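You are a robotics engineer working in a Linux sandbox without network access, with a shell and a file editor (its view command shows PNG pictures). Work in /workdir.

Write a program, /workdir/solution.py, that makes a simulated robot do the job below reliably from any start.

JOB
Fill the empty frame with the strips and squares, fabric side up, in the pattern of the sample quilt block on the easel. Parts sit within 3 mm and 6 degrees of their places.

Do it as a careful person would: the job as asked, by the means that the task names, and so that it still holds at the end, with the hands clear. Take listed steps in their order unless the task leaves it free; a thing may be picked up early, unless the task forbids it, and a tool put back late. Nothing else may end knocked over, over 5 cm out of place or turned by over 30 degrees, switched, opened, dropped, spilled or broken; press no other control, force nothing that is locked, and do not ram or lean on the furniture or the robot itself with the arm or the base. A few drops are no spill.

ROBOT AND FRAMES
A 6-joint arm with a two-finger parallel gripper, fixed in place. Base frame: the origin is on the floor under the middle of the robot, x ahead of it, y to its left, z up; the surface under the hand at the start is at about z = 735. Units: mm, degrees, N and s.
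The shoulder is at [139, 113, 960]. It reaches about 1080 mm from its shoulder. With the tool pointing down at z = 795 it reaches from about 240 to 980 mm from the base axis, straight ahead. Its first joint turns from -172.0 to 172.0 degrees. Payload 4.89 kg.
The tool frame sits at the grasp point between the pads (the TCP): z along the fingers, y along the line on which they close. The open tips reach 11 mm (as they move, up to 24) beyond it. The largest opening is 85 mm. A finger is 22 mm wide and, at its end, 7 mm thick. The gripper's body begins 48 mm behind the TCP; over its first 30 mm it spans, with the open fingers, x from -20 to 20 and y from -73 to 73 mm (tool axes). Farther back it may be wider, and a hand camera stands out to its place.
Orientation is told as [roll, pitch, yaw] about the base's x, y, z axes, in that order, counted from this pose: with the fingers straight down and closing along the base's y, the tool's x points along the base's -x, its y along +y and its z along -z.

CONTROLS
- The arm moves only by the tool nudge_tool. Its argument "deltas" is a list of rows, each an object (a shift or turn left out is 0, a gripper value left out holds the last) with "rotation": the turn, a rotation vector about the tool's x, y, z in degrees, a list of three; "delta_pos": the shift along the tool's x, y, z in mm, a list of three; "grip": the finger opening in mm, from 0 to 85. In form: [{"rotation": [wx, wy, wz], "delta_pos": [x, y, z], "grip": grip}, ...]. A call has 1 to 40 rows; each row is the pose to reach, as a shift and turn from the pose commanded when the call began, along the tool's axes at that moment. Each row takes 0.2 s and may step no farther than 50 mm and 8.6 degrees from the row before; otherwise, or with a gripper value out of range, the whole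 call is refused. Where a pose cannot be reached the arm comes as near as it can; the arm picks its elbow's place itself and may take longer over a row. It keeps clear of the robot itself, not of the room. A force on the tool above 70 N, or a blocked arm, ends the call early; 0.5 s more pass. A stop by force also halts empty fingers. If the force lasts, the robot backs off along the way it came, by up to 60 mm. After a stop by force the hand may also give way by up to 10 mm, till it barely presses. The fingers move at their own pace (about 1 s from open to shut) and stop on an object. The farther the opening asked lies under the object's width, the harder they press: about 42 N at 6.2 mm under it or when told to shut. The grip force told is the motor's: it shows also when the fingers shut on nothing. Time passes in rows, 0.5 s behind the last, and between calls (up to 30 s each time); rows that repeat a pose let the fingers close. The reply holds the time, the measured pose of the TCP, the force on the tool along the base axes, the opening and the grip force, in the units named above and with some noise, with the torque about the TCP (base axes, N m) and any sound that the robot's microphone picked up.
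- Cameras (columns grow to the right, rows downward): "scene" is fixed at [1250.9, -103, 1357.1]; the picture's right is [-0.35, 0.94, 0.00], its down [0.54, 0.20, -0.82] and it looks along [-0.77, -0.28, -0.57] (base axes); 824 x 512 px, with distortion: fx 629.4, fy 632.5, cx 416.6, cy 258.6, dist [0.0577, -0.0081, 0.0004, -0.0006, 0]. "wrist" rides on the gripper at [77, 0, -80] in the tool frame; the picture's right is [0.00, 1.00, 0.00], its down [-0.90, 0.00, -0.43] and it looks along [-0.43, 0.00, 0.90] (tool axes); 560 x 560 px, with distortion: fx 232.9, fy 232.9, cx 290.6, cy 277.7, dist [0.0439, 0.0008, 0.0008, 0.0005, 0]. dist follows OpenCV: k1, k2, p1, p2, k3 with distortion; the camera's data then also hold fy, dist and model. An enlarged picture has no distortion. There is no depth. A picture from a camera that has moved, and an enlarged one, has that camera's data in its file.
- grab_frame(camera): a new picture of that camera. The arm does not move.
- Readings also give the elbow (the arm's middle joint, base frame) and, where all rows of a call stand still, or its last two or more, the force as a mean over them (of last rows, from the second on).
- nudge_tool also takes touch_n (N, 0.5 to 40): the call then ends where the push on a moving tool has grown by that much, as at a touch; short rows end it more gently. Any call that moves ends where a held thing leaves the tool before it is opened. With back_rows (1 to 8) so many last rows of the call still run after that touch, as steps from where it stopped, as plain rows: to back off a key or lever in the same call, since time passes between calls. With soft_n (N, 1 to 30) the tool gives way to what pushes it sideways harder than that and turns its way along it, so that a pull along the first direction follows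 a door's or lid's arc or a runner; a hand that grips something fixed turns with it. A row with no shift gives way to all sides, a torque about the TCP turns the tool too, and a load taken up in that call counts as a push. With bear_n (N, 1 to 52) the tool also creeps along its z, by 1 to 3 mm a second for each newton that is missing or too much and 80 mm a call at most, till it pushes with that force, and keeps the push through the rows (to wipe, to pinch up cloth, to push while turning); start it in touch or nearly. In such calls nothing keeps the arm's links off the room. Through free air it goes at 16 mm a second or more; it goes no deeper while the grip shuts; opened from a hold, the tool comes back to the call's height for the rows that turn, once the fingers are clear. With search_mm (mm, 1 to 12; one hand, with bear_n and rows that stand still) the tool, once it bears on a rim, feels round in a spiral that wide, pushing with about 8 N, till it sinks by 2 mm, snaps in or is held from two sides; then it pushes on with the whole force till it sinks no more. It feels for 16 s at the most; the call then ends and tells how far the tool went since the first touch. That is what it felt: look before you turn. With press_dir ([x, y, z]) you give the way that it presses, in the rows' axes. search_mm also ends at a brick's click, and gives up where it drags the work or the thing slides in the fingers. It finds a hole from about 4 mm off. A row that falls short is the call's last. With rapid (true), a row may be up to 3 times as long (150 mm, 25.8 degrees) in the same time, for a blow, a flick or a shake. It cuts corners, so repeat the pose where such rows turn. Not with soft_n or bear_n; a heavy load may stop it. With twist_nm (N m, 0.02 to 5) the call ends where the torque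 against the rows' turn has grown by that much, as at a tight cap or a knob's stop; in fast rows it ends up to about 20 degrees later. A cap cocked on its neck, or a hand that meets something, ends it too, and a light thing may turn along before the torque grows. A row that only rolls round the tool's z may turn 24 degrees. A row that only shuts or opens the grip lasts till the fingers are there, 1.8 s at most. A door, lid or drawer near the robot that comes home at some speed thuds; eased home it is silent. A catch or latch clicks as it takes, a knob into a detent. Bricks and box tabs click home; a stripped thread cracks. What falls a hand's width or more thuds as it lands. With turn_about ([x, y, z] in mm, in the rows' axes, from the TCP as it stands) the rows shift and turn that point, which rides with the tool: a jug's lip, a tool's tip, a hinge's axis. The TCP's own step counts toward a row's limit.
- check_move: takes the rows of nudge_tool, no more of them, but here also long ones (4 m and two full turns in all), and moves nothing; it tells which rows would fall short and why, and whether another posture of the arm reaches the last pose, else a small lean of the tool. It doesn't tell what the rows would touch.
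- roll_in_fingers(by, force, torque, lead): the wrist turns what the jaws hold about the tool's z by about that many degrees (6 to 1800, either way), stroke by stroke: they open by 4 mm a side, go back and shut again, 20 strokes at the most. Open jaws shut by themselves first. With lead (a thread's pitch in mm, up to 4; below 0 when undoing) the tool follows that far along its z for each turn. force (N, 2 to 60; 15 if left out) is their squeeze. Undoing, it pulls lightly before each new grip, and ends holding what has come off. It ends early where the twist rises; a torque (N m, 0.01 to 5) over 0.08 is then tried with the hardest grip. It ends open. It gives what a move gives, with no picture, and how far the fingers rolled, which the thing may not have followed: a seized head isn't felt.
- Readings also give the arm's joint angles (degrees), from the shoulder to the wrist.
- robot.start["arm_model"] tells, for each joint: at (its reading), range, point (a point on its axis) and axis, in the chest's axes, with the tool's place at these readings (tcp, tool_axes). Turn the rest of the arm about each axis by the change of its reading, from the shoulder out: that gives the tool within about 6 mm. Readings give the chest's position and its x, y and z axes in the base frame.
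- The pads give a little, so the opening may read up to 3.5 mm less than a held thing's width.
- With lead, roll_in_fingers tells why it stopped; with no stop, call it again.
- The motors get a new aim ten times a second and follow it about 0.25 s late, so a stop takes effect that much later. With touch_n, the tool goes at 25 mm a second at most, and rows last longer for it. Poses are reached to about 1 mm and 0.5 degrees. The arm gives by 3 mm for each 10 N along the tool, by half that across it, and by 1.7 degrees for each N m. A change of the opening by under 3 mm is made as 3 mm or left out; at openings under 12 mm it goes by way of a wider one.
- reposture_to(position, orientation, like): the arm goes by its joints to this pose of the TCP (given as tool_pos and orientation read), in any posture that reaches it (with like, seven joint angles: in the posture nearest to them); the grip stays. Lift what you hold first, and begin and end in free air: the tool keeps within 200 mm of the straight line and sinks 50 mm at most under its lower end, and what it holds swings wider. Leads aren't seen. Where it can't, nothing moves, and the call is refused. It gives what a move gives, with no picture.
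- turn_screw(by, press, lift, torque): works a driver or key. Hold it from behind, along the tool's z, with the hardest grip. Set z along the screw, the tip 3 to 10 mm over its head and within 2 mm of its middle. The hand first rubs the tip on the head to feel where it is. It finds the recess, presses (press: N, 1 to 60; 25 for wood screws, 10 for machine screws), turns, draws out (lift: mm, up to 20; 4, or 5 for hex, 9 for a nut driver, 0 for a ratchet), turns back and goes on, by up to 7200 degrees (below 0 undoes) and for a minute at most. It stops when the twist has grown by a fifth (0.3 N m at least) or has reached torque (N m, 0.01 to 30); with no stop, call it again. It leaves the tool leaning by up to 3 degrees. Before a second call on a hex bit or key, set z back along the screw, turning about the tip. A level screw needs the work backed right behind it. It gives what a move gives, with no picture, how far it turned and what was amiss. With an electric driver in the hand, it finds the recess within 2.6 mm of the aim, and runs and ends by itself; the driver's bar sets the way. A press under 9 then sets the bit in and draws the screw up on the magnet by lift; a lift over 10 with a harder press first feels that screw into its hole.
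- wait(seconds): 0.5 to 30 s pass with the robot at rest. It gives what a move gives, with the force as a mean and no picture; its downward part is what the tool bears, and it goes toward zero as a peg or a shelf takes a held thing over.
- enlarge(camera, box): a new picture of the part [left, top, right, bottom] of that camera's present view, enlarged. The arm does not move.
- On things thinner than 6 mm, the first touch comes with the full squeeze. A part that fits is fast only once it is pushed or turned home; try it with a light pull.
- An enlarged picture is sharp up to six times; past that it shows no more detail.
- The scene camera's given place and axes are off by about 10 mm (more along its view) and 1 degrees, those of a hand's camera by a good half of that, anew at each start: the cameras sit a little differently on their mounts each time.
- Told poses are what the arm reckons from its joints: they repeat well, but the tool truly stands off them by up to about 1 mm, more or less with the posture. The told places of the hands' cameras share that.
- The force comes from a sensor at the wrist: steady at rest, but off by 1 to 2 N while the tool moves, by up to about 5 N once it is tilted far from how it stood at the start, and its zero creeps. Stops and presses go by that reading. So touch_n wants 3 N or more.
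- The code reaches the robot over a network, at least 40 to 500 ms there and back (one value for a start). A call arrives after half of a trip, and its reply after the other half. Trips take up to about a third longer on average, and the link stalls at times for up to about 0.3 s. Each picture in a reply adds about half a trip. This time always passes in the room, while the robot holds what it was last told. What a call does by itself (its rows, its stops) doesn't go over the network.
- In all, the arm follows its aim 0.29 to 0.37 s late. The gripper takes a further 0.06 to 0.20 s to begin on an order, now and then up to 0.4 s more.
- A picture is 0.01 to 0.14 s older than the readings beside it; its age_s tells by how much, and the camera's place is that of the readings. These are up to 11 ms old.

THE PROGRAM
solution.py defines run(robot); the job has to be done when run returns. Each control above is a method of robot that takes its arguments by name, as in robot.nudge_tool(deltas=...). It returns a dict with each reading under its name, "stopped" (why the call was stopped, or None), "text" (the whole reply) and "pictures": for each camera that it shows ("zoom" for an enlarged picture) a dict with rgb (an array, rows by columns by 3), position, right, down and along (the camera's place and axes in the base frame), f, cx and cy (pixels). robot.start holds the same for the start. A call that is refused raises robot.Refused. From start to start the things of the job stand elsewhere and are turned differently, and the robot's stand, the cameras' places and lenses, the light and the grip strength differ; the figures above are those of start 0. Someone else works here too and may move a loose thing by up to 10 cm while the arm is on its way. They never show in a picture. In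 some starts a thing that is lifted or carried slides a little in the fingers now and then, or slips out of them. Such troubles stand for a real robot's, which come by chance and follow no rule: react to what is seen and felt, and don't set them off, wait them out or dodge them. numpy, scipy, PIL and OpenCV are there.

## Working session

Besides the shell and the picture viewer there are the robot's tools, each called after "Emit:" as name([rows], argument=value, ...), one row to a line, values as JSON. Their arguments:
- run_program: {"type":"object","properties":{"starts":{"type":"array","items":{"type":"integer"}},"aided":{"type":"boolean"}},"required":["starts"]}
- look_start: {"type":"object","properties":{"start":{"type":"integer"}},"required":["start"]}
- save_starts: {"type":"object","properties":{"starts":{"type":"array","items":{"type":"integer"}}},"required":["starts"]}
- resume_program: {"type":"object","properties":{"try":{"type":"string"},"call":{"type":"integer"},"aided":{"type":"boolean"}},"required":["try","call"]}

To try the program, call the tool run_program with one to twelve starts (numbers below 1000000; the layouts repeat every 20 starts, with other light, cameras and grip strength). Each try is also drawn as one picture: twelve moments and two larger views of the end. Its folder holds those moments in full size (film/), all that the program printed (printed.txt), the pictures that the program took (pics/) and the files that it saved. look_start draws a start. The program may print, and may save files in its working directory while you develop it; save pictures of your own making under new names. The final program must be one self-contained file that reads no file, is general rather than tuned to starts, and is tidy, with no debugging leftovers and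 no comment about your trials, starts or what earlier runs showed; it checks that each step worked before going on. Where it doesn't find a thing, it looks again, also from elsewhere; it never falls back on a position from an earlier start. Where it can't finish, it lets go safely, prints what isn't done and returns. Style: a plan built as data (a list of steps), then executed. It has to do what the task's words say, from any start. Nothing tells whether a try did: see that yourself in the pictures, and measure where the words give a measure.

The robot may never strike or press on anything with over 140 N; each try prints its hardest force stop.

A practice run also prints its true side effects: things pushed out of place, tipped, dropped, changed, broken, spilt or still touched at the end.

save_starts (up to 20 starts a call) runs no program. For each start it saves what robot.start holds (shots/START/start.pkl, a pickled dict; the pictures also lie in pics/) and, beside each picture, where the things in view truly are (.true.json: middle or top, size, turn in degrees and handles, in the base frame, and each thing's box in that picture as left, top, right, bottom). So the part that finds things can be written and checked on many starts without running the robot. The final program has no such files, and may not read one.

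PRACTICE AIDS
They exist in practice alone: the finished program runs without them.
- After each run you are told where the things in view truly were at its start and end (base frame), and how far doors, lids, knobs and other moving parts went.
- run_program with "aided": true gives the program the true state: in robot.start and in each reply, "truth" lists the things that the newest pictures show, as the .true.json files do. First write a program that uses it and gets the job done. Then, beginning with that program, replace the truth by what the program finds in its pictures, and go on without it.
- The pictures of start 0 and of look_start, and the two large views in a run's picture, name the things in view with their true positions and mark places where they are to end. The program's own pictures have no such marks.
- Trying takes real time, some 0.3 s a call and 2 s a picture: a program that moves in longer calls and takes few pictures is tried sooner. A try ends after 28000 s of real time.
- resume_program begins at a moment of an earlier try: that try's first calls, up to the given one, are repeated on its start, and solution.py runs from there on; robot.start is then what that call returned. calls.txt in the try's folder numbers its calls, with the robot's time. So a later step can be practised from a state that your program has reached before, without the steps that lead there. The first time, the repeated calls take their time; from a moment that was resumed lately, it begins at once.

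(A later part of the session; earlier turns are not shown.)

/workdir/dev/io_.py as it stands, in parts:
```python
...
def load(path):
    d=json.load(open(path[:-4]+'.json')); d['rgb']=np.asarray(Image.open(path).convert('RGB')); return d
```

View /workdir/dev/t.png

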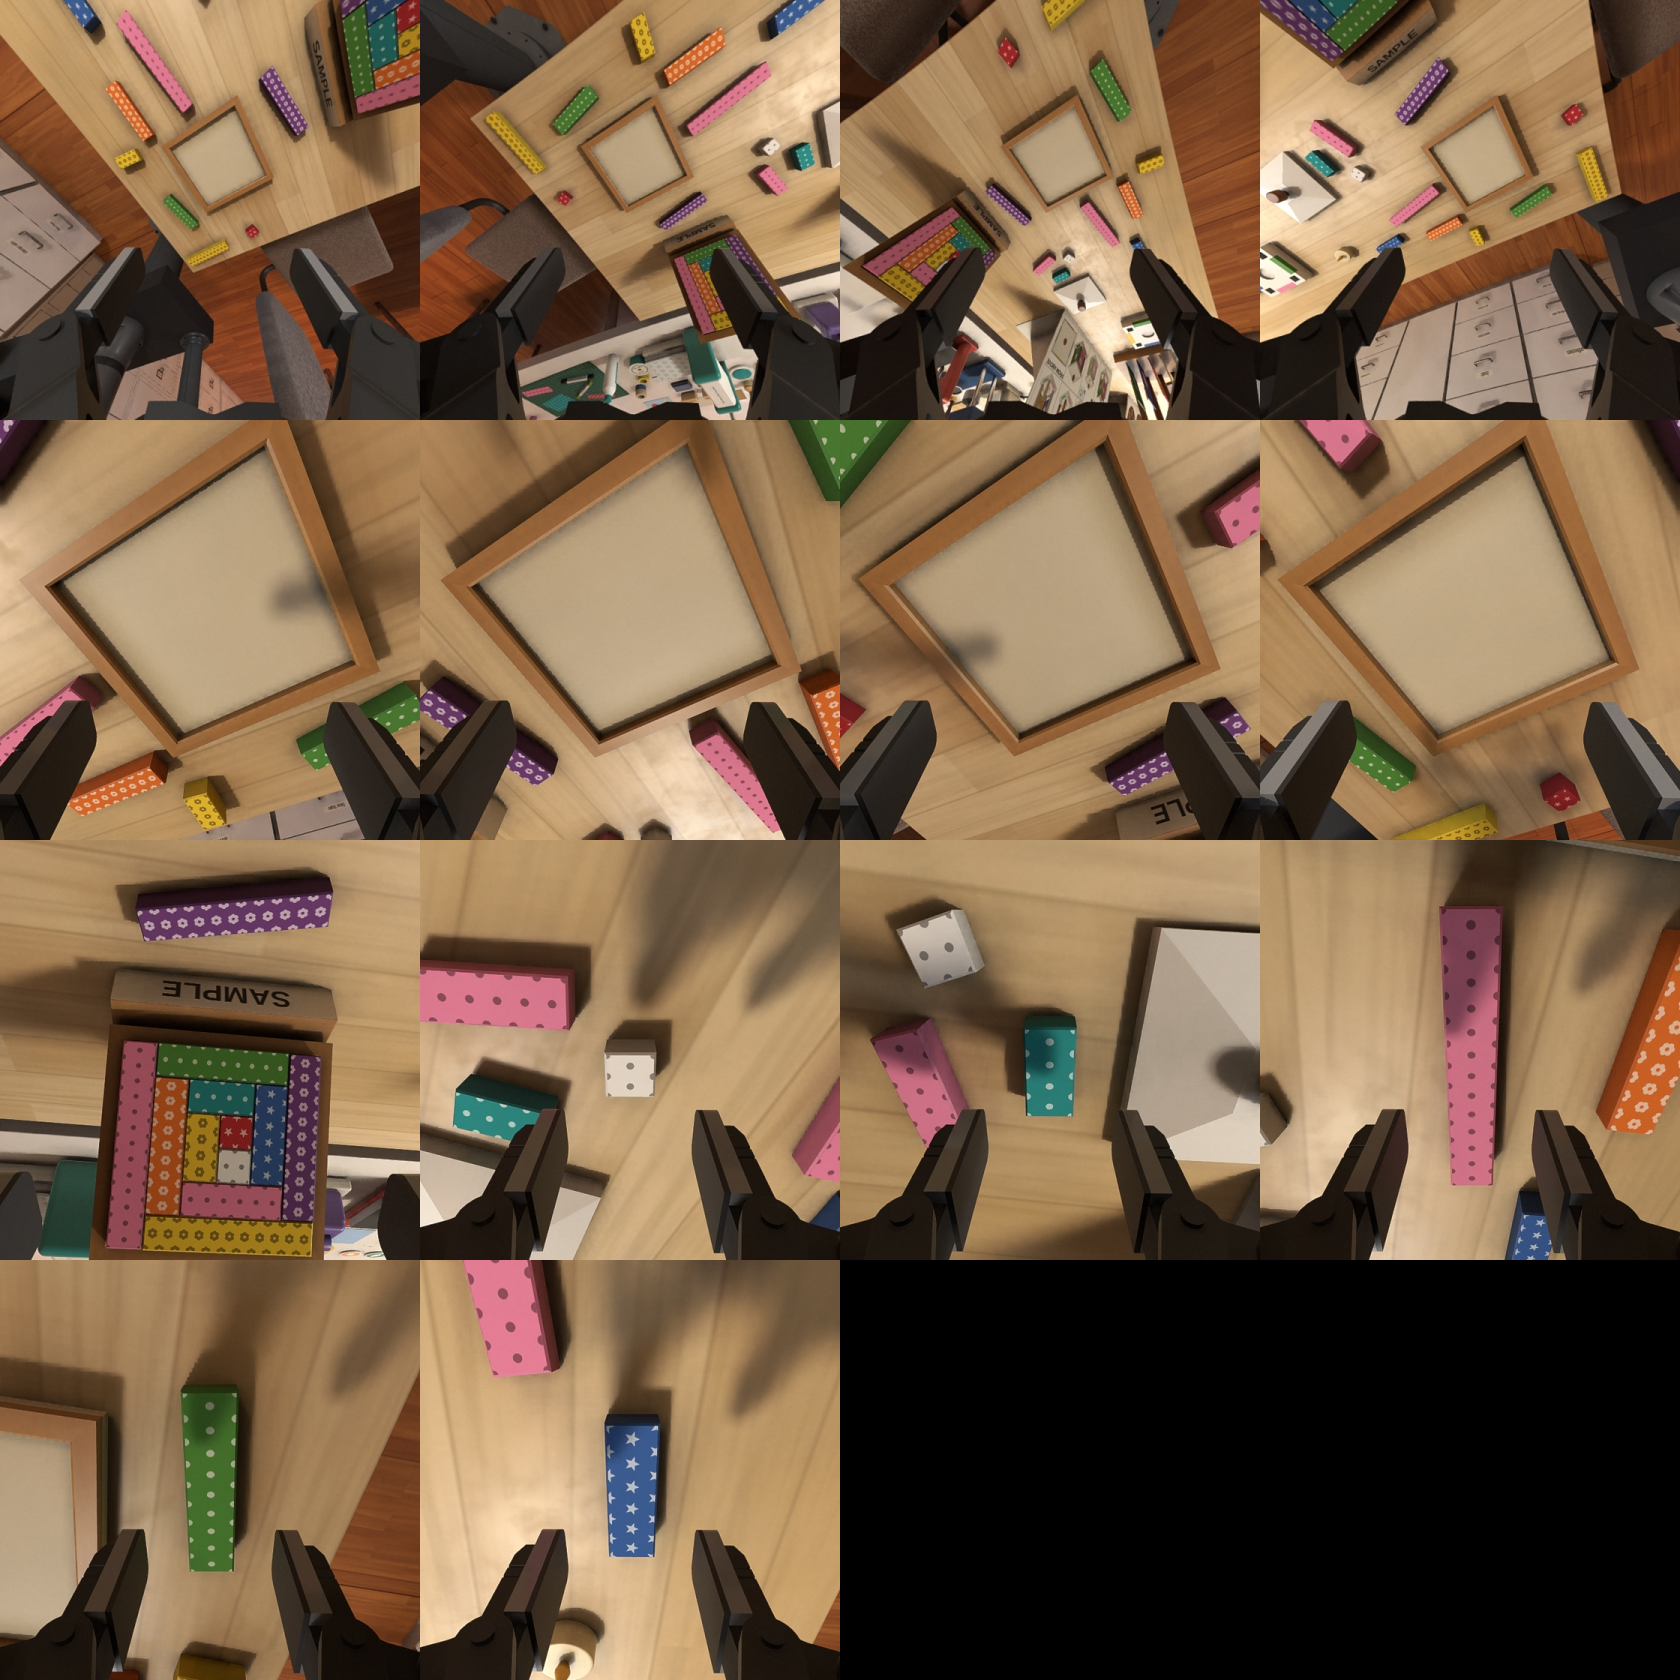

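```bash
cd /workdir; cat > dev/col.py <<'E'
import glob,pickle,numpy as np,cv2
from PIL import Image
def proj(d,P):
    R=np.array([d['right'],d['down'],d['along']]).T; q=(P-d['position'])@R; x=q[...,:2]/q[...,2:]
    if 'dist' in d:
        k=d['dist']; r=(x*x).sum(-1,keepdims=True); x=x*(1+k[0]*r+k[1]*r*r)
    return x*[d['f'],d.get('fy',d['f'])]+[d['cx'],d['cy']]
def samp(d,P):
    p=np.round(proj(d,P)).astype(int).reshape(-1,2); h,w=d['rgb'].shape[:2]
    ok=(p[:,0]>=0)&(p[:,0]<w)&(p[:,1]>=0)&(p[:,1]<h)
    if ok.mean()<.99: return None
    return d['rgb'][p[:,1],p[:,0]].astype(float)
def grid(t,xs,ys,z):
    a=np.radians(t['yaw']);X,Y=np.meshgrid(xs,ys)
    return np.stack([t['centre'][0]+X*np.cos(a)-Y*np.sin(a),t['centre'][1]+X*np.sin(a)+Y*np.cos(a),X*0+z],-1)
def ch(c):
    L=np.log(c+4); return np.stack([L[...,0]-L[...,1],L[...,1]-L[...,2],L.mean(-1)],-1)
out={}
for f in sorted(glob.glob('runs/00[78]*/data.pkl')):
    st,T,log=pickle.load(open(f,'rb'))
    tabs=[]
    for tag,d,_,_,_ in log:
        if tag not in('survey','calib'): continue
        fr=T['empty frame']
        if tag=='survey':
            tb=samp(d,grid(fr,np.arange(-130,131,5),[-105,105],735))
            if tb is None: continue
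            ref=np.median(ch(tb),0); tabs.append(ref)
            for n,t in T.items():
                if 'strip' in n or 'square' in n:
                    P=grid(t,np.linspace(-t['size'][0]/2+8,t['size'][0]/2-8,20),np.arange(-4,5),753)
                    if proj(d,P)[...,1].max()>320: continue
                    s=samp(d,P)
                    if s is not None: out.setdefault(n.split()[0],[]).append(np.median(ch(s),0)-ref)
            out.setdefault('floor',[]).append(np.median(ch(samp(d,grid(fr,np.arange(-50,51,5),np.arange(-50,51,5),746))),0)-ref)
            s=samp(d,grid(fr,np.arange(-60,61,20),np.r_[-95:-60,60:95],754))
            if s is not None:
                s=ch(s); out.setdefault('wood',[]).append(np.median(s[s[:,0]>np.percentile(s[:,0],75)],0)-ref)
    s=st['pictures']['scene']; tb=samp(s,grid(fr,np.arange(-130,131,5),[-115,115],735))
    print(f[5:16],np.round(np.mean(tabs,0),2),np.round(np.std(tabs,0),3),'scene',np.round(np.median(ch(tb),0),2))
for k,v in out.items():
    v=np.array(v); print(k,len(v),np.round(np.median(v,0),2),np.round(np.percentile(v,5,0),2),np.round(np.percentile(v,95,0),2))
E
python3 dev/col.py
```

```text
007_start20 [0.16 0.31 4.99] [0.003 0.006 0.058] scene [0.2  0.34 4.93]
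007_start21 [0.22 0.35 4.92] [0.001 0.002 0.016] scene [0.24 0.38 4.78]
008_start22 [0.21 0.33 4.81] [0.001 0.014 0.018] scene [0.24 0.34 4.77]
008_start25 [0.24 0.35 4.82] [0.005 0.014 0.056] scene [0.23 0.33 4.75]
008_start26 [0.21 0.3  4.77] [0.003 0.014 0.043] scene [0.17 0.19 4.49]
008_start28 [0.26 0.3  4.79] [0.003 0.009 0.036] scene [0.09 0.22 4.93]
008_start30 [0.19 0.28 5.09] [0.005 0.009 0.039] scene [0.23 0.33 4.92]
008_start31 [0.25 0.41 4.79] [0.002 0.007 0.049] scene [0.27 0.38 4.73]
008_start32 [0.22 0.33 4.78] [0.    0.006 0.055] scene [0.28 0.36 4.71]
008_start33 [0.22 0.34 4.76] [0.006 0.007 0.031] scene [0.23 0.33 4.84]
008_start36 [0.17 0.29 5.11] [0.004 0.008 0.087] scene [0.17 0.3  5.04]
008_start37 [0.18 0.27 5.17] [0.006 0.018 0.054] scene [0.09 0.13 5.34]
red 45 [ 0.97 -0.31 -0.62] [ 0.23 -0.36 -0.73] [ 1.08 -0.09 -0.19]
yellow 76 [ 0.01  0.86 -0.13] [-0.03  0.47 -0.31] [0.05 0.94 0.05]
teal 38 [-1.17 -0.29 -0.32] [-1.24 -0.33 -0.54] [-0.7  -0.22 -0.21]
green 39 [-0.64  0.49 -0.51] [-0.68  0.38 -0.62] [-0.47  0.54 -0.37]
purple 29 [ 0.26 -0.73 -0.39] [ 0.09 -0.82 -0.67] [ 0.37 -0.33 -0.22]
floor 48 [-0.1  -0.13  0.21] [-0.12 -0.16  0.15] [-0.07 -0.1   0.33]
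wood 48 [ 0.15  0.18 -0.32] [ 0.14  0.14 -0.38] [ 0.18  0.22 -0.17]
white 40 [-0.15 -0.26  0.43] [-0.17 -0.3   0.22] [-0.1  -0.17  0.53]
blue 38 [-0.57 -0.74 -0.36] [-0.63 -0.81 -0.42] [-0.43 -0.65 -0.25]
pink 57 [ 0.33 -0.5   0.17] [ 0.16 -0.55  0.  ] [ 0.4  -0.34  0.27]
orange 27 [ 0.36  0.28 -0.11] [ 0.24  0.17 -0.35] [0.46 0.48 0.01]
```

```bash
cd /workdir; mkdir -p src; cat > src/a_head.py <<'E'
"""Fill the empty frame with the strips and squares in the pattern of the sample block."""
import heapq
from dataclasses import dataclass

import cv2
import numpy as np
from scipy.ndimage import gaussian_filter1d
from scipy.optimize import least_squares
from scipy.spatial.transform import Rotation

# The kit, in mm.
CELL = 24.0
GRID = 6
GAP = 0.4
PIECE_H = 18.0
BEVEL = 1.0
FRAME_OUT = 84.5
FRAME_IN = 72.5
FRAME_BEVEL = 1.5
FLOOR_H = 11.0
WALL_H = 19.0
TABLE_Z = 735.0
KIT = [("red", 1), ("white", 1), ("yellow", 2), ("teal", 2), ("blue", 3), ("pink", 3),
       ("orange", 4), ("green", 4), ("purple", 5), ("yellow", 5), ("pink", 6)]

# Tints are (log R/G, log G/B), counted from the tint of the table top.
TABLE_TINT = np.array([0.21, 0.32])
TINTS = {"red": (0.97, -0.31), "white": (-0.15, -0.26), "yellow": (0.01, 0.86),
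         "teal": (-1.17, -0.29), "blue": (-0.57, -0.74), "pink": (0.33, -0.50),
         "orange": (0.42, 0.40), "green": (-0.64, 0.49), "purple": (0.28, -0.75),
         "wood": (0.15, 0.18)}

UP = np.array([0.0, 0.0, 1.0])


def wrap(angle, period=360.0):
    return (angle + period / 2) % period - period / 2


def heading(yaw):
    return np.array([np.cos(np.radians(yaw)), np.sin(np.radians(yaw)), 0.0])


def bearing(vector):
    return np.degrees(np.arctan2(vector[1], vector[0]))


class Pose:
    """A place and a set of axes."""

    def __init__(self, pos, axes):
        self.pos, self.axes = np.array(pos, float), np.array(axes, float)

    @staticmethod
    def at(x=0.0, y=0.0, z=0.0, yaw=0.0, pitch=0.0, roll=0.0):
        return Pose([x, y, z], Rotation.from_euler("xyz", [roll, pitch, yaw], degrees=True).as_matrix())

    def __mul__(self, other):
        return Pose(self.out(other.pos), self.axes @ other.axes)

    def inverse(self):
        return Pose(-self.pos @ self.axes, self.axes.T)

    def out(self, points):
        return np.asarray(points) @ self.axes.T + self.pos

    def into(self, points):
        return (np.asarray(points) - self.pos) @ self.axes

    def shifted(self, shift):
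        return Pose(self.pos + shift, self.axes)

    @property
    def yaw(self):
        return bearing(self.axes[:, 0])

    @property
    def tilt(self):
        return np.degrees(np.arccos(np.clip(self.axes[2, 2], -1, 1)))


@dataclass
class Box:
    """A block that stands on the origin of its pose."""
    pose: Pose
    length: float
    width: float
    height: float

    def crossed(self, eye, points):
        """Whether the block lies between the eye and each of the points."""
        start = self.pose.into(eye)
        way = self.pose.into(points) - start
        way = np.where(np.abs(way) < 1e-9, 1e-9, way)
        low = (np.array([-self.length / 2, -self.width / 2, 0]) - start) / way
        high = (np.array([self.length / 2, self.width / 2, self.height]) - start) / way
        enter, leave = np.minimum(low, high).max(-1), np.maximum(low, high).min(-1)
        return (enter < leave) & (enter < 1) & (leave > 0)

    def distance(self, points):
        local = self.pose.into(points) - UP * self.height / 2
        over = np.abs(local) - np.array([self.length, self.width, self.height]) / 2
        return np.linalg.norm(np.maximum(over, 0), axis=-1) + np.minimum(over.max(-1), 0)


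E
cat > src/b_vision.py <<'E'
def tint_of(rgb):
    """Tint and log brightness of colours."""
    log = np.log(rgb + 4.0)
    return np.stack([log[..., 0] - log[..., 1], log[..., 1] - log[..., 2], log.mean(-1)], -1)


def table_tint(rgb):
    """The commonest wood-like tint in the middle of a picture."""
    rows, cols = rgb.shape[:2]
    part = cv2.blur(rgb[rows // 8:rows * 7 // 8, cols // 6:cols * 5 // 6].astype(np.float32), (5, 5))
    tints = tint_of(part[::3, ::3]).reshape(-1, 3)
    tints = tints[tints[:, 2] > np.percentile(tints[:, 2], 45), :2]
    mode = TABLE_TINT
    for reach in (0.2, 0.12, 0.08, 0.05, 0.05, 0.04):
        near = np.linalg.norm(tints - mode, axis=1) < reach
        if near.any():
            mode = np.median(tints[near], axis=0)
    return mode


def likeness(tints, colour):
    """About 1 where the tint is that of the colour, 0 on the table and on other colours."""
    aim = np.array(TINTS[colour], np.float32)
    size = float(np.hypot(*aim))
    along = (tints[..., 0] * aim[0] + tints[..., 1] * aim[1]) / size ** 2
    across = np.abs(tints[..., 0] * aim[1] - tints[..., 1] * aim[0])/ size
    off = np.maximum(across - 0.07 - 0.2 * size * np.maximum(along, 0), 0) / (0.3 * size + 0.05)
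    if colour in ("wood", "white"):
        off = off + np.maximum(along - 2.2, 0)
    return np.clip(np.minimum(along, 1) - off, -0.3, 1)


class View:
    """A picture with its camera; mount is the correction to the camera's told place."""

    def __init__(self, picture, tint, mount=None, blockers=()):
        self.rgb = np.asarray(picture["rgb"], np.float32)
        left, _, right = np.linalg.svd(np.array([picture[k] for k in ("right", "down", "along")]).T)
        self.told = Pose(picture["position"], left @ right)
        self.focal = np.array([picture["f"], picture.get("fy", picture["f"])])
        self.centre = np.array([picture["cx"], picture["cy"]])
        self.dist = picture.get("dist", np.zeros(5))
        self.tint = np.r_[tint, 0].astype(np.float32)
        self.blockers = list(blockers)
        self.remount(np.zeros(6) if mount is None else mount)

    def remount(self, mount):
        self.camera = self.told * Pose.at(*mount)

    def project(self, points):
        local = self.camera.into(points)
        depth = np.maximum(local[..., 2], 1e-3)
        x, y = np.clip(local[..., 0] / depth, -3, 3), np.clip(local[..., 1] / depth, -3, 3)
        k1, k2, p1, p2, k3 = self.dist
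        r2 = x * x + y * y
        gain = 1 + np.minimum(r2, 3) * (k1 + np.minimum(r2, 3) * (k2 + np.minimum(r2, 3) * k3))
        return np.stack([x * gain + 2 * p1 * x * y + p2 * (r2 + 2 * x * x),
                         y * gain + 2 * p2 * x * y + p1 * (r2 + 2 * y * y)], -1) * self.focal + self.centre

    def colours(self, points):
        """The colours at a two-dimensional array of points, and which of them are in the picture."""
        pixels = self.project(points).astype(np.float32)
        inside = ((pixels >= 0) & (pixels <= np.array(self.rgb.shape[1::-1]) - 1)).all(-1)
        return cv2.remap(self.rgb, pixels, None, cv2.INTER_LINEAR, borderMode=cv2.BORDER_REPLICATE), inside

    def tints(self, rgb):
        return tint_of(rgb) - self.tint

    def hidden(self, points, boxes=()):
        hidden = np.zeros(points.shape[:-1], bool)
        for box in [*self.blockers, *boxes]:
            hidden |= box.crossed(self.camera.pos, points)
        return hidden

    def plan(self, middle, reach, step):
        """Tints on a level square round the middle (rows along y), and where they are valid."""
        ticks = np.arange(-reach, reach + step / 2, step)
        points = middle + np.stack([*np.meshgrid(ticks, ticks), np.zeros((len(ticks),) * 2)], -1)
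        rgb, inside = self.colours(points)
        return self.tints(cv2.GaussianBlur(rgb, (0, 0), 0.7)), inside & ~self.hidden(points)


@dataclass
class Shape:
    """Rings of four edges: each ring has half sizes, a cross-section (offset, height) and a facing."""
    colour: str
    rings: list

    def edges(self, eye):
        """The outline as seen from the eye: (middle, direction, outward normal, half length) each."""
        edges = []
        for halves, section, facing in self.rings:
            for side in range(4):
                normal, half = heading(90 * side), halves[side % 2]
                offset, z = max(section, key=lambda c: facing * (half + c[0] - eye @ normal) / (eye[2] - c[1]))
                edges.append((normal * (half + offset) + UP * z, heading(90 * side + 90),
                              normal * facing, halves[1 - side % 2]))
        return edges


def piece_size(cells):
    return cells * CELL - GAP, CELL - GAP, PIECE_H


def piece_shape(colour, cells):
    length, width, height = piece_size(cells)
    section = [(0, height - BEVEL), (-BEVEL, height)] + ([] if colour == "white" else [(0, 0)])
    return Shape(colour, [((length / 2, width / 2), section, 1)])


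def frame_shape():
    return Shape("wood", [((FRAME_OUT,) * 2, [(0, WALL_H), (0, FLOOR_H)], 1),
                          ((FRAME_IN,) * 2, [(0, FLOOR_H), (0, WALL_H - FRAME_BEVEL)], -1)])


@dataclass
class Marks:
    """Outline points found in a view: their rays in the camera's axes and their edges on the shape."""
    rays: np.ndarray
    points: np.ndarray
    directions: np.ndarray
    normals: np.ndarray
    edge: np.ndarray
    sought: np.ndarray

    def misses(self, camera, pose):
        """How far each ray passes outside its edge, in mm."""
        local = pose.inverse() * camera
        across = np.cross(self.rays @ local.axes.T, self.directions)
        across /= np.linalg.norm(across, axis=1, keepdims=True)
        across *= np.sign(np.sum(across * self.normals, 1, keepdims=True))
        return np.sum((local.pos - self.points) * across, 1)


def find_marks(view, shape, pose, reach, boxes=()):
    """Look along the outline, within reach of it, for the places where the shape's colour ends."""
    pixel = np.linalg.norm(view.camera.pos - pose.pos) / view.focal[0]
    step = max(pixel / 2, reach / 30)
    offsets = np.arange(-int(reach / step) - 6, int(reach / step) + 7) * step
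    found, sought = [], []
    for number, (middle, direction, normal, half) in enumerate(shape.edges(pose.into(view.camera.pos))):
        span = half - min(3 + reach / 2, half / 2)
        points = middle + np.linspace(-span, span, int(np.clip(span, 8, 40)))[:, None] * direction
        comb = offsets[:, None] * normal + np.linspace(-1, 1, 5)[:, None, None] * direction
        rgb, inside = view.colours(pose.out(points[:, None] + comb.reshape(-1, 3)))
        tints = view.tints(rgb.reshape(len(points), 5, -1, 3).mean(1))
        level = likeness(tints, shape.colour)
        if shape.colour == "white":
            level = 0.5 * level + tints[..., 2]
        fall = -gaussian_filter1d(level, 2.0, axis=1, order=1) * 5
        weighed = (fall * np.exp(-0.5 * (offsets / (1.3 * reach)) ** 2))[:, 5:-5]
        rows, best = np.arange(len(points)), weighed.argmax(1) + 5
        before, peak, after = (fall[rows, best + k] for k in (-1, 0, 1))
        offset = offsets[best] + step * np.clip((before - after) / np.minimum(2 * (before - 2 * peak + after), -1e-6), -1, 1)
        visible = inside.all(1) & ~view.hidden(pose.out(points + UP * 0.6), boxes)
        good = visible & (peak > 0.15) & (peak >= np.maximum(before, after))
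        rays = view.camera.into(pose.out(points + offset[:, None] * normal))
        found += [(rays[i], points[i], direction, normal, number) for i in np.flatnonzero(good)]
        sought.append(visible.sum())
    columns = [np.array([f[k] for f in found]).reshape(-1, 3) for k in range(4)]
    return Marks(*columns, np.array([f[4] for f in found], int), np.array(sought))


def soften(misses, scale):
    """Residuals whose squares add up to a loss that discounts outliers."""
    return np.sign(misses) * np.sqrt(np.log1p((misses / scale) ** 2))


@dataclass
class Fit:
    pose: Pose
    hits: np.ndarray
    sought: np.ndarray

    @property
    def share(self):
        return self.hits.sum() / max(self.sought.sum(), 1)

    @property
    def seen(self):
        """Which edges were really found."""
        return (self.hits >= 3) & (self.hits >= 0.3 * self.sought)


def fit_shape(views, shape, pose, slack, reaches, boxes=()):
    """Move the pose till the outline matches; slack says how freely in x, y, z, yaw, pitch and roll."""
    slack = np.array(slack, float)
    free = slack > 0

    def moved(values):
        change = np.zeros(6)
        change[free] = values
        return pose * Pose.at(*change)

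    values = np.zeros(free.sum())
    for reach in reaches:
        marks = [find_marks(view, shape, moved(values), reach, boxes) for view in views]

        def residuals(trial):
            there = moved(trial)
            misses = [m.misses(view.camera, there) for m, view in zip(marks, views)]
            return np.r_[soften(np.concatenate(misses), reach / 5), trial / slack[free]]

        values = least_squares(residuals, values, method="lm", max_nfev=80).x
    pose, hits = moved(values), 0
    for m, view in zip(marks, views):
        close = np.abs(m.misses(view.camera, pose)) < reaches[-1] / 2.5
        hits = hits + np.bincount(m.edge[close], minlength=len(m.sought))
    return Fit(pose, hits, sum(m.sought for m in marks))


def band_means(image, valid, angle, step):
    """Turn a plan by the angle; gives a function for means over rectangles, and the map back."""
    size = len(image)
    turn = cv2.getRotationMatrix2D(((size - 1) / 2,) * 2, float(angle), 1.0)
    both = cv2.warpAffine(np.dstack([image * valid, valid]).astype(np.float32), turn, (size, size))
    filtered = {}

    def mean(x, y, length, width, unseen):
        key = (int(length / step) | 1, int(width / step) | 1)
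        if key not in filtered:
            filtered[key] = cv2.blur(both, key, borderType=cv2.BORDER_CONSTANT)
        moved = np.roll(filtered[key], (-round(y / step), -round(x / step)), (0, 1))
        return moved[..., 0] + (1 - moved[..., 1]) * unseen

    return mean


def best_places(score_at, angles, middle, reach, step, count, apart):
    """The best (score, pose) pairs, some way apart, of a score that is given on turned plans."""
    peaks = []
    for angle in angles:
        score = score_at(angle)
        for _ in range(count):
            row, col = np.unravel_index(score.argmax(), score.shape)
            peaks.append((float(score[row, col]), Pose.at(*middle, angle) * Pose.at(col * step - reach, row * step - reach)))
            cv2.circle(score, (int(col), int(row)), int(apart / step), -9.0, -1)
    kept = []
    for score, pose in sorted(peaks, key=lambda peak: -peak[0]):
        if all(np.linalg.norm(pose.pos - other.pos) > apart for _, other in kept):
            kept.append((score, pose))
    return kept[:count]


def search_frame(view, middle, reach):
    """The likeliest place of the frame near the middle (a point on the table), with its score."""
    step = 2.0
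    tints, valid = view.plan(middle + UP * (WALL_H - 2), reach, step)
    wood = np.clip(likeness(tints, "wood"), 0, 1)
    wall = (FRAME_IN + FRAME_OUT) / 2

    def score_at(angle):
        mean = band_means(wood, valid, angle, step)
        sides = []
        for x, y in ((1, 0), (0, 1), (-1, 0), (0, -1)):
            size = (6, 130) if x else (130, 6)
            inner, band, outer = (mean(x * r, y * r, *size, 0.3) for r in (wall - 16, wall, wall + 16))
            sides.append(band - (inner + outer) / 2)
        return (np.mean(sides, 0) + np.min(sides, 0)) / 2

    return best_places(score_at, np.arange(0, 90, 3), middle, reach, step, 1, 50)[0]


def calibrate(views, frame):
    """The hand camera's mount and the frame's pose, from views of the frame at several yaws."""
    shape, values = frame_shape(), np.zeros(9)
    slack = np.array([6, 6, 10, 1, 1, 1, 30, 30, 10.0])

    def moved(trial):
        return frame * Pose.at(trial[6], trial[7], 0, trial[8])

    fits = []
    for view in views:
        start = search_frame(view, frame.pos, 140)[1]
        start = start * Pose.at(yaw=90 * round((frame.yaw - start.yaw) / 90))
        fits.append(fit_shape([view], shape, start, (9, 9, 12, 3, 2, 2), (7, 5, 3, 2)))
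    marks = [find_marks(view, shape, fit.pose, 2) for view, fit in zip(views, fits)]
    for scale in (20, 3, 0.6, 0.3):
        def residuals(trial):
            mount, there = Pose.at(*trial[:6]), moved(trial)
            misses = [m.misses(view.told * mount, there) for m, view in zip(marks, views)]
            return np.r_[soften(np.concatenate(misses), scale), trial / slack * 0.1 / scale]

        values = least_squares(residuals, values, method="lm").x
    misses = [m.misses(view.told * Pose.at(*values[:6]), moved(values)) for m, view in zip(marks, views)]
    share = min(np.sum(np.abs(miss) < 1.0) / max(m.sought.sum(), 1) for miss, m in zip(misses, marks))
    return values[:6], moved(values), share


E
cat > dev/t_cal.py <<'E'
import glob,pickle,time
exec(open('src/a_head.py').read()+open('src/b_vision.py').read())
np.set_printoptions(suppress=True,linewidth=200,precision=2)
cal={}
for f in sorted(glob.glob('runs/00[78]*/data.pkl')):
    st,T,log=pickle.load(open(f,'rb'))
    fr=T['empty frame']
    tint=np.median([table_tint(l[1]['rgb']) for l in log if l[0]=='survey'],0)
    t0=time.time()
    v=View(log[0][1],tint)
    sc,p=search_frame(v,np.r_[fr['centre'][:2],735.],250)
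    views=[View(l[1],tint) for l in log if l[0]=='calib']
    m,F,share=calibrate(views,p)
    ee=[]
    for v in views:
        v.remount(m); mk=find_marks(v,frame_shape(),F,1.5); ms=mk.misses(v.camera,F)
        ee.append([np.median(ms[mk.edge==k]) if (mk.edge==k).any() else np.nan for k in range(8)])
    ee=np.array(ee)
    print(f[9:16],tint,round(sc,2),m,F.pos[:2]-fr['centre'][:2],round(wrap(F.yaw-fr['yaw'],90),2),round(share,2),np.nanmean(ee[:,:4]).round(2),np.nanmean(ee[:,4:]).round(2),np.nanstd(ee).round(2),round(time.time()-t0,1))
    cal[f]=(tint,m,F.pos,F.axes)
print(ee)
pickle.dump(cal,open('dev/cal.pkl','wb'))
E
python3 dev/t_cal.py
```

```text
start20 [0.18 0.33] 0.83 [ 1.39  2.72 -6.58 -1.8   1.36 -0.16] [-1.72  1.47] 1.53 0.45 -0.02 -0.01 0.42 0.9
start21 [0.21 0.34] 0.67 [ 0.96  0.49 14.08 -0.42 -0.42 -0.01] [-0.01  0.57] 0.51 0.34 0.16 0.04 0.23 1.2
start22 [0.2  0.32] 0.91 [ 1.03  1.99 -1.45  3.74 -1.22 -0.25] [-4.58  0.24] -3.81 0.45 0.02 0.03 0.5 0.9
start25 [0.24 0.35] 0.83 [ 0.5   8.75 -0.14 -0.79  0.02 -0.47] [-0.43 -0.13] 1.42 0.47 0.09 -0.08 0.39 0.8
start26 [0.24 0.32] 0.63 [-12.99   5.14  10.66  -4.33   2.58   0.05] [ 1.12 -0.08] 5.3 0.33 -0.08 -0.08 0.33 0.8
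start28 [0.26 0.29] 0.85 [-3.44 -2.32  1.77  1.33 -1.07  0.41] [-0.27  1.11] -1.98 0.4 0.07 0.09 0.33 0.6
start30 [0.2  0.29] 0.85 [-4.44  3.18 -4.33 -3.54  1.29 -0.54] [-0.25  1.03] 3.27 0.84 0.05 -0.06 0.27 0.5
start31 [0.22 0.38] 0.64 [ 3.54 -2.73 14.28  0.85 -0.68  0.19] [-1.24  0.16] -0.99 0.31 0.11 0.04 0.36 0.9
start32 [0.22 0.33] 0.86 [ 1.63 -1.64 -2.11  1.96 -1.26 -0.05] [0.27 0.2 ] -3.06 0.45 0.01 0.1 0.27 0.7
start33 [0.19 0.31] 0.85 [-1.45 -2.   -6.32 -3.11  1.83  0.16] [0.16 0.11] 3.39 0.43 0.2 -0.04 0.39 0.6
start36 [0.18 0.3 ] 0.76 [-2.65  5.55  6.39 -2.39  1.05  0.29] [-0.23  0.34] 2.68 0.3 -0.01 -0.02 0.46 0.6
start37 [0.17 0.26] 0.79 [-9.9  -3.47 -1.69 -1.95  0.72 -0.26] [-0.51  0.19] 2.85 0.73 -0.07 0.08 0.34 0.7
[[-0.18  0.52  0.01  0.22 -0.09  0.58 -0.    0.19]
 [-0.07 -1.02 -0.33  0.13 -0.29 -0.31 -0.18 -0.01]
 [-0.13 -0.52 -0.2   0.15  0.48  0.55 -0.25  0.24]
 [-0.07  0.3  -0.12  0.13 -0.17  0.21 -0.26  0.56]]
```

```bash
cd /workdir; cat > dev/util.py <<'E'
import glob,pickle,time,sys
from PIL import Image
np.set_printoptions(suppress=True,linewidth=200,precision=2)
def overlay(v,shape,pose,reach=2,boxes=(),scale=2,im=None):
    if im is None: im=cv2.resize(v.rgb.astype(np.uint8),None,fx=scale,fy=scale,interpolation=cv2.INTER_CUBIC)
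    mk=find_marks(v,shape,pose,reach,boxes)
    for mid,d,n,h in shape.edges(pose.into(v.camera.pos)):
        p=v.project(pose.out(mid+np.linspace(-h,h,int(h))[:,None]*d))
        for q in p: cv2.circle(im,tuple(np.round((q+.5)*scale-.5).astype(int).tolist()),0,(255,255,255),-1)
    if len(mk.rays):
        for q in v.project(v.camera.out(mk.rays)): cv2.circle(im,tuple(np.round((q+.5)*scale-.5).astype(int).tolist()),1,(0,255,255),-1)
    return im
def save(ims,n,name='dev/t.png'):
    ims=list(ims)
    while len(ims)%n: ims.append(ims[0]*0)
    Image.fromarray(np.vstack([np.hstack(ims[k:k+n]) for k in range(0,len(ims),n)])).save(name)
E
cat > dev/t2.py <<'E'
exec(open('src/a_head.py').read()+open('src/b_vision.py').read()+open('dev/util.py').read())
cal=pickle.load(open('dev/cal.pkl','rb'))
for f in list(cal)[:4]:
    st,T,log=pickle.load(open(f,'rb')); tint,m,p,a=cal[f]; F=Pose(p,a)
    ims=[]
    for l in log:
        if l[0]!='calib': continue
        v=View(l[1],tint,m)
        fit=fit_shape([v],frame_shape(),F,(9,9,12,3,2,2),(5,3,2,1.5))
        mk=find_marks(v,frame_shape(),fit.pose,1.5); ms=mk.misses(v.camera,fit.pose)
        d=F.inverse()*fit.pose
        print(d.pos,Rotation.from_matrix(d.axes).as_rotvec(degrees=True),fit.hits,fit.sought,np.array([np.median(ms[mk.edge==k]) if (mk.edge==k).any() else np.nan for k in range(8)]))
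        ims.append(overlay(v,frame_shape(),fit.pose,scale=1.5))
    if '21' in f: save(ims,2)
E
python3 dev/t2.py
```

```text
[ 0.13 -0.33 -0.28] [ 0.29 -0.27  0.09] [37  2 40 39 35 39 38 38] [40 40 40 40 40 40 40 40] [-0.19  0.78 -0.05  0.22 -0.18  0.02 -0.07  0.23]
[-0.12  0.35 -0.05] [ 0.01 -0.18  0.  ] [32  1 38  8 36 39 40 39] [40 40 40 40 40 40 40 40] [-0.19 -1.   -0.22  0.23 -0.24 -0.01 -0.25  0.04]
[0.05 0.03 0.14] [ 0.08 -0.24  0.08] [39 20 35 32 34 36 37 36] [40 40 40 40 40 40 40 40] [ 0.29  0.52 -0.14  0.09  0.11  0.21 -0.26  0.25]
[-0.07 -0.26 -0.04] [0.27 0.04 0.04] [35 27 33 33 34 39 26 14] [40 40 40 40 40 40 40 40] [-0.1   0.24 -0.1   0.12 -0.16  0.07 -0.41  0.6 ]
[ 0.15  0.15 -0.22] [0.05 0.06 0.05] [24 33  4 28 40 39 36 35] [40 40 38 35 40 40 40 40] [ 0.19 -0.1   0.72  0.15  0.04 -0.06  0.01  0.17]
[-0.55 -0.03  0.38] [ 0.2  -0.22  0.01] [15 35  9 40 37 40  0 40] [40 37 35 40 40 40 40 40] [ 0.05 -0.09  0.04 -0.12 -0.02 -0.03 -1.09 -0.06]
[-0.13  0.06  0.31] [ 0.12 -0.1   0.08] [32 14 24 40 35 36 36 37] [37 35 40 40 40 40 40 40] [ 0.1   0.63  0.34 -0.01  0.22  0.04  0.18 -0.05]
[ 0.06 -0.11 -0.16] [ 0.14  0.02 -0.05] [28 39 38 35 31 34 36 35] [35 40 40 37 40 40 40 40] [ 0.16 -0.06  0.06 -0.08  0.27 -0.13  0.06 -0.24]
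[-1.48 -0.6   3.58] [-2.73  0.12  0.03] [ 0 30 12 26 13 38  0 34] [40 40 40 40 40 40 40 40] [  nan -0.05  0.19  0.18 -0.03 -0.02   nan  0.08]
[ 4.28  0.17 -0.15] [0.05 0.24 0.04] [ 7 31  3 29 35 40 39 32] [40 40 40 40 40 40 40 40] [ 0.28  0.12 -1.17  0.03  0.15 -0.09  0.02 -0.2 ]
[-0.2  -0.09  0.37] [ 0.37 -0.1   0.08] [ 0 24 22 29 37 33 20 38] [40 40 40 40 40 40 40 40] [  nan -0.37 -0.29 -0.02 -0.04 -0.12 -0.51  0.04]
[ 1.47  0.38 -1.79] [ 1.29 -1.73 -0.99] [ 0 35 31  7 17 38 38 12] [40 40 40 40 40 40 40 40] [  nan -0.02  0.1   0.06  0.46 -0.05  0.15 -0.34]
[ 0.41  0.11 -0.66] [0.29 0.29 0.08] [24 36  2 27 36 36 40 36] [40 40 38 36 40 40 40 40] [ 0.11 -0.23  0.86 -0.08  0.06 -0.24  0.02 -0.09]
[-1.18 -0.08  0.45] [ 0.09 -0.44  0.02] [11 30  0 18 38 38 37 38] [40 38 35 40 40 40 40 40] [ 0.02  0.   -0.94 -0.44 -0.06  0.02 -0.08 -0.03]
[-0.06  0.09  0.47] [ 0.01 -0.28  0.04] [38 11 12 31 39 31 40 36] [38 36 40 40 40 40 40 40] [ 0.04  0.67  0.53 -0.18  0.11  0.06  0.07 -0.26]
[ 0.05 -0.15 -0.11] [ 0.13  0.11 -0.01] [26 36 27 33 34 38 32 38] [36 40 40 38 40 40 40 40] [ 0.23 -0.16  0.07 -0.18  0.26 -0.29  0.11 -0.28]
```

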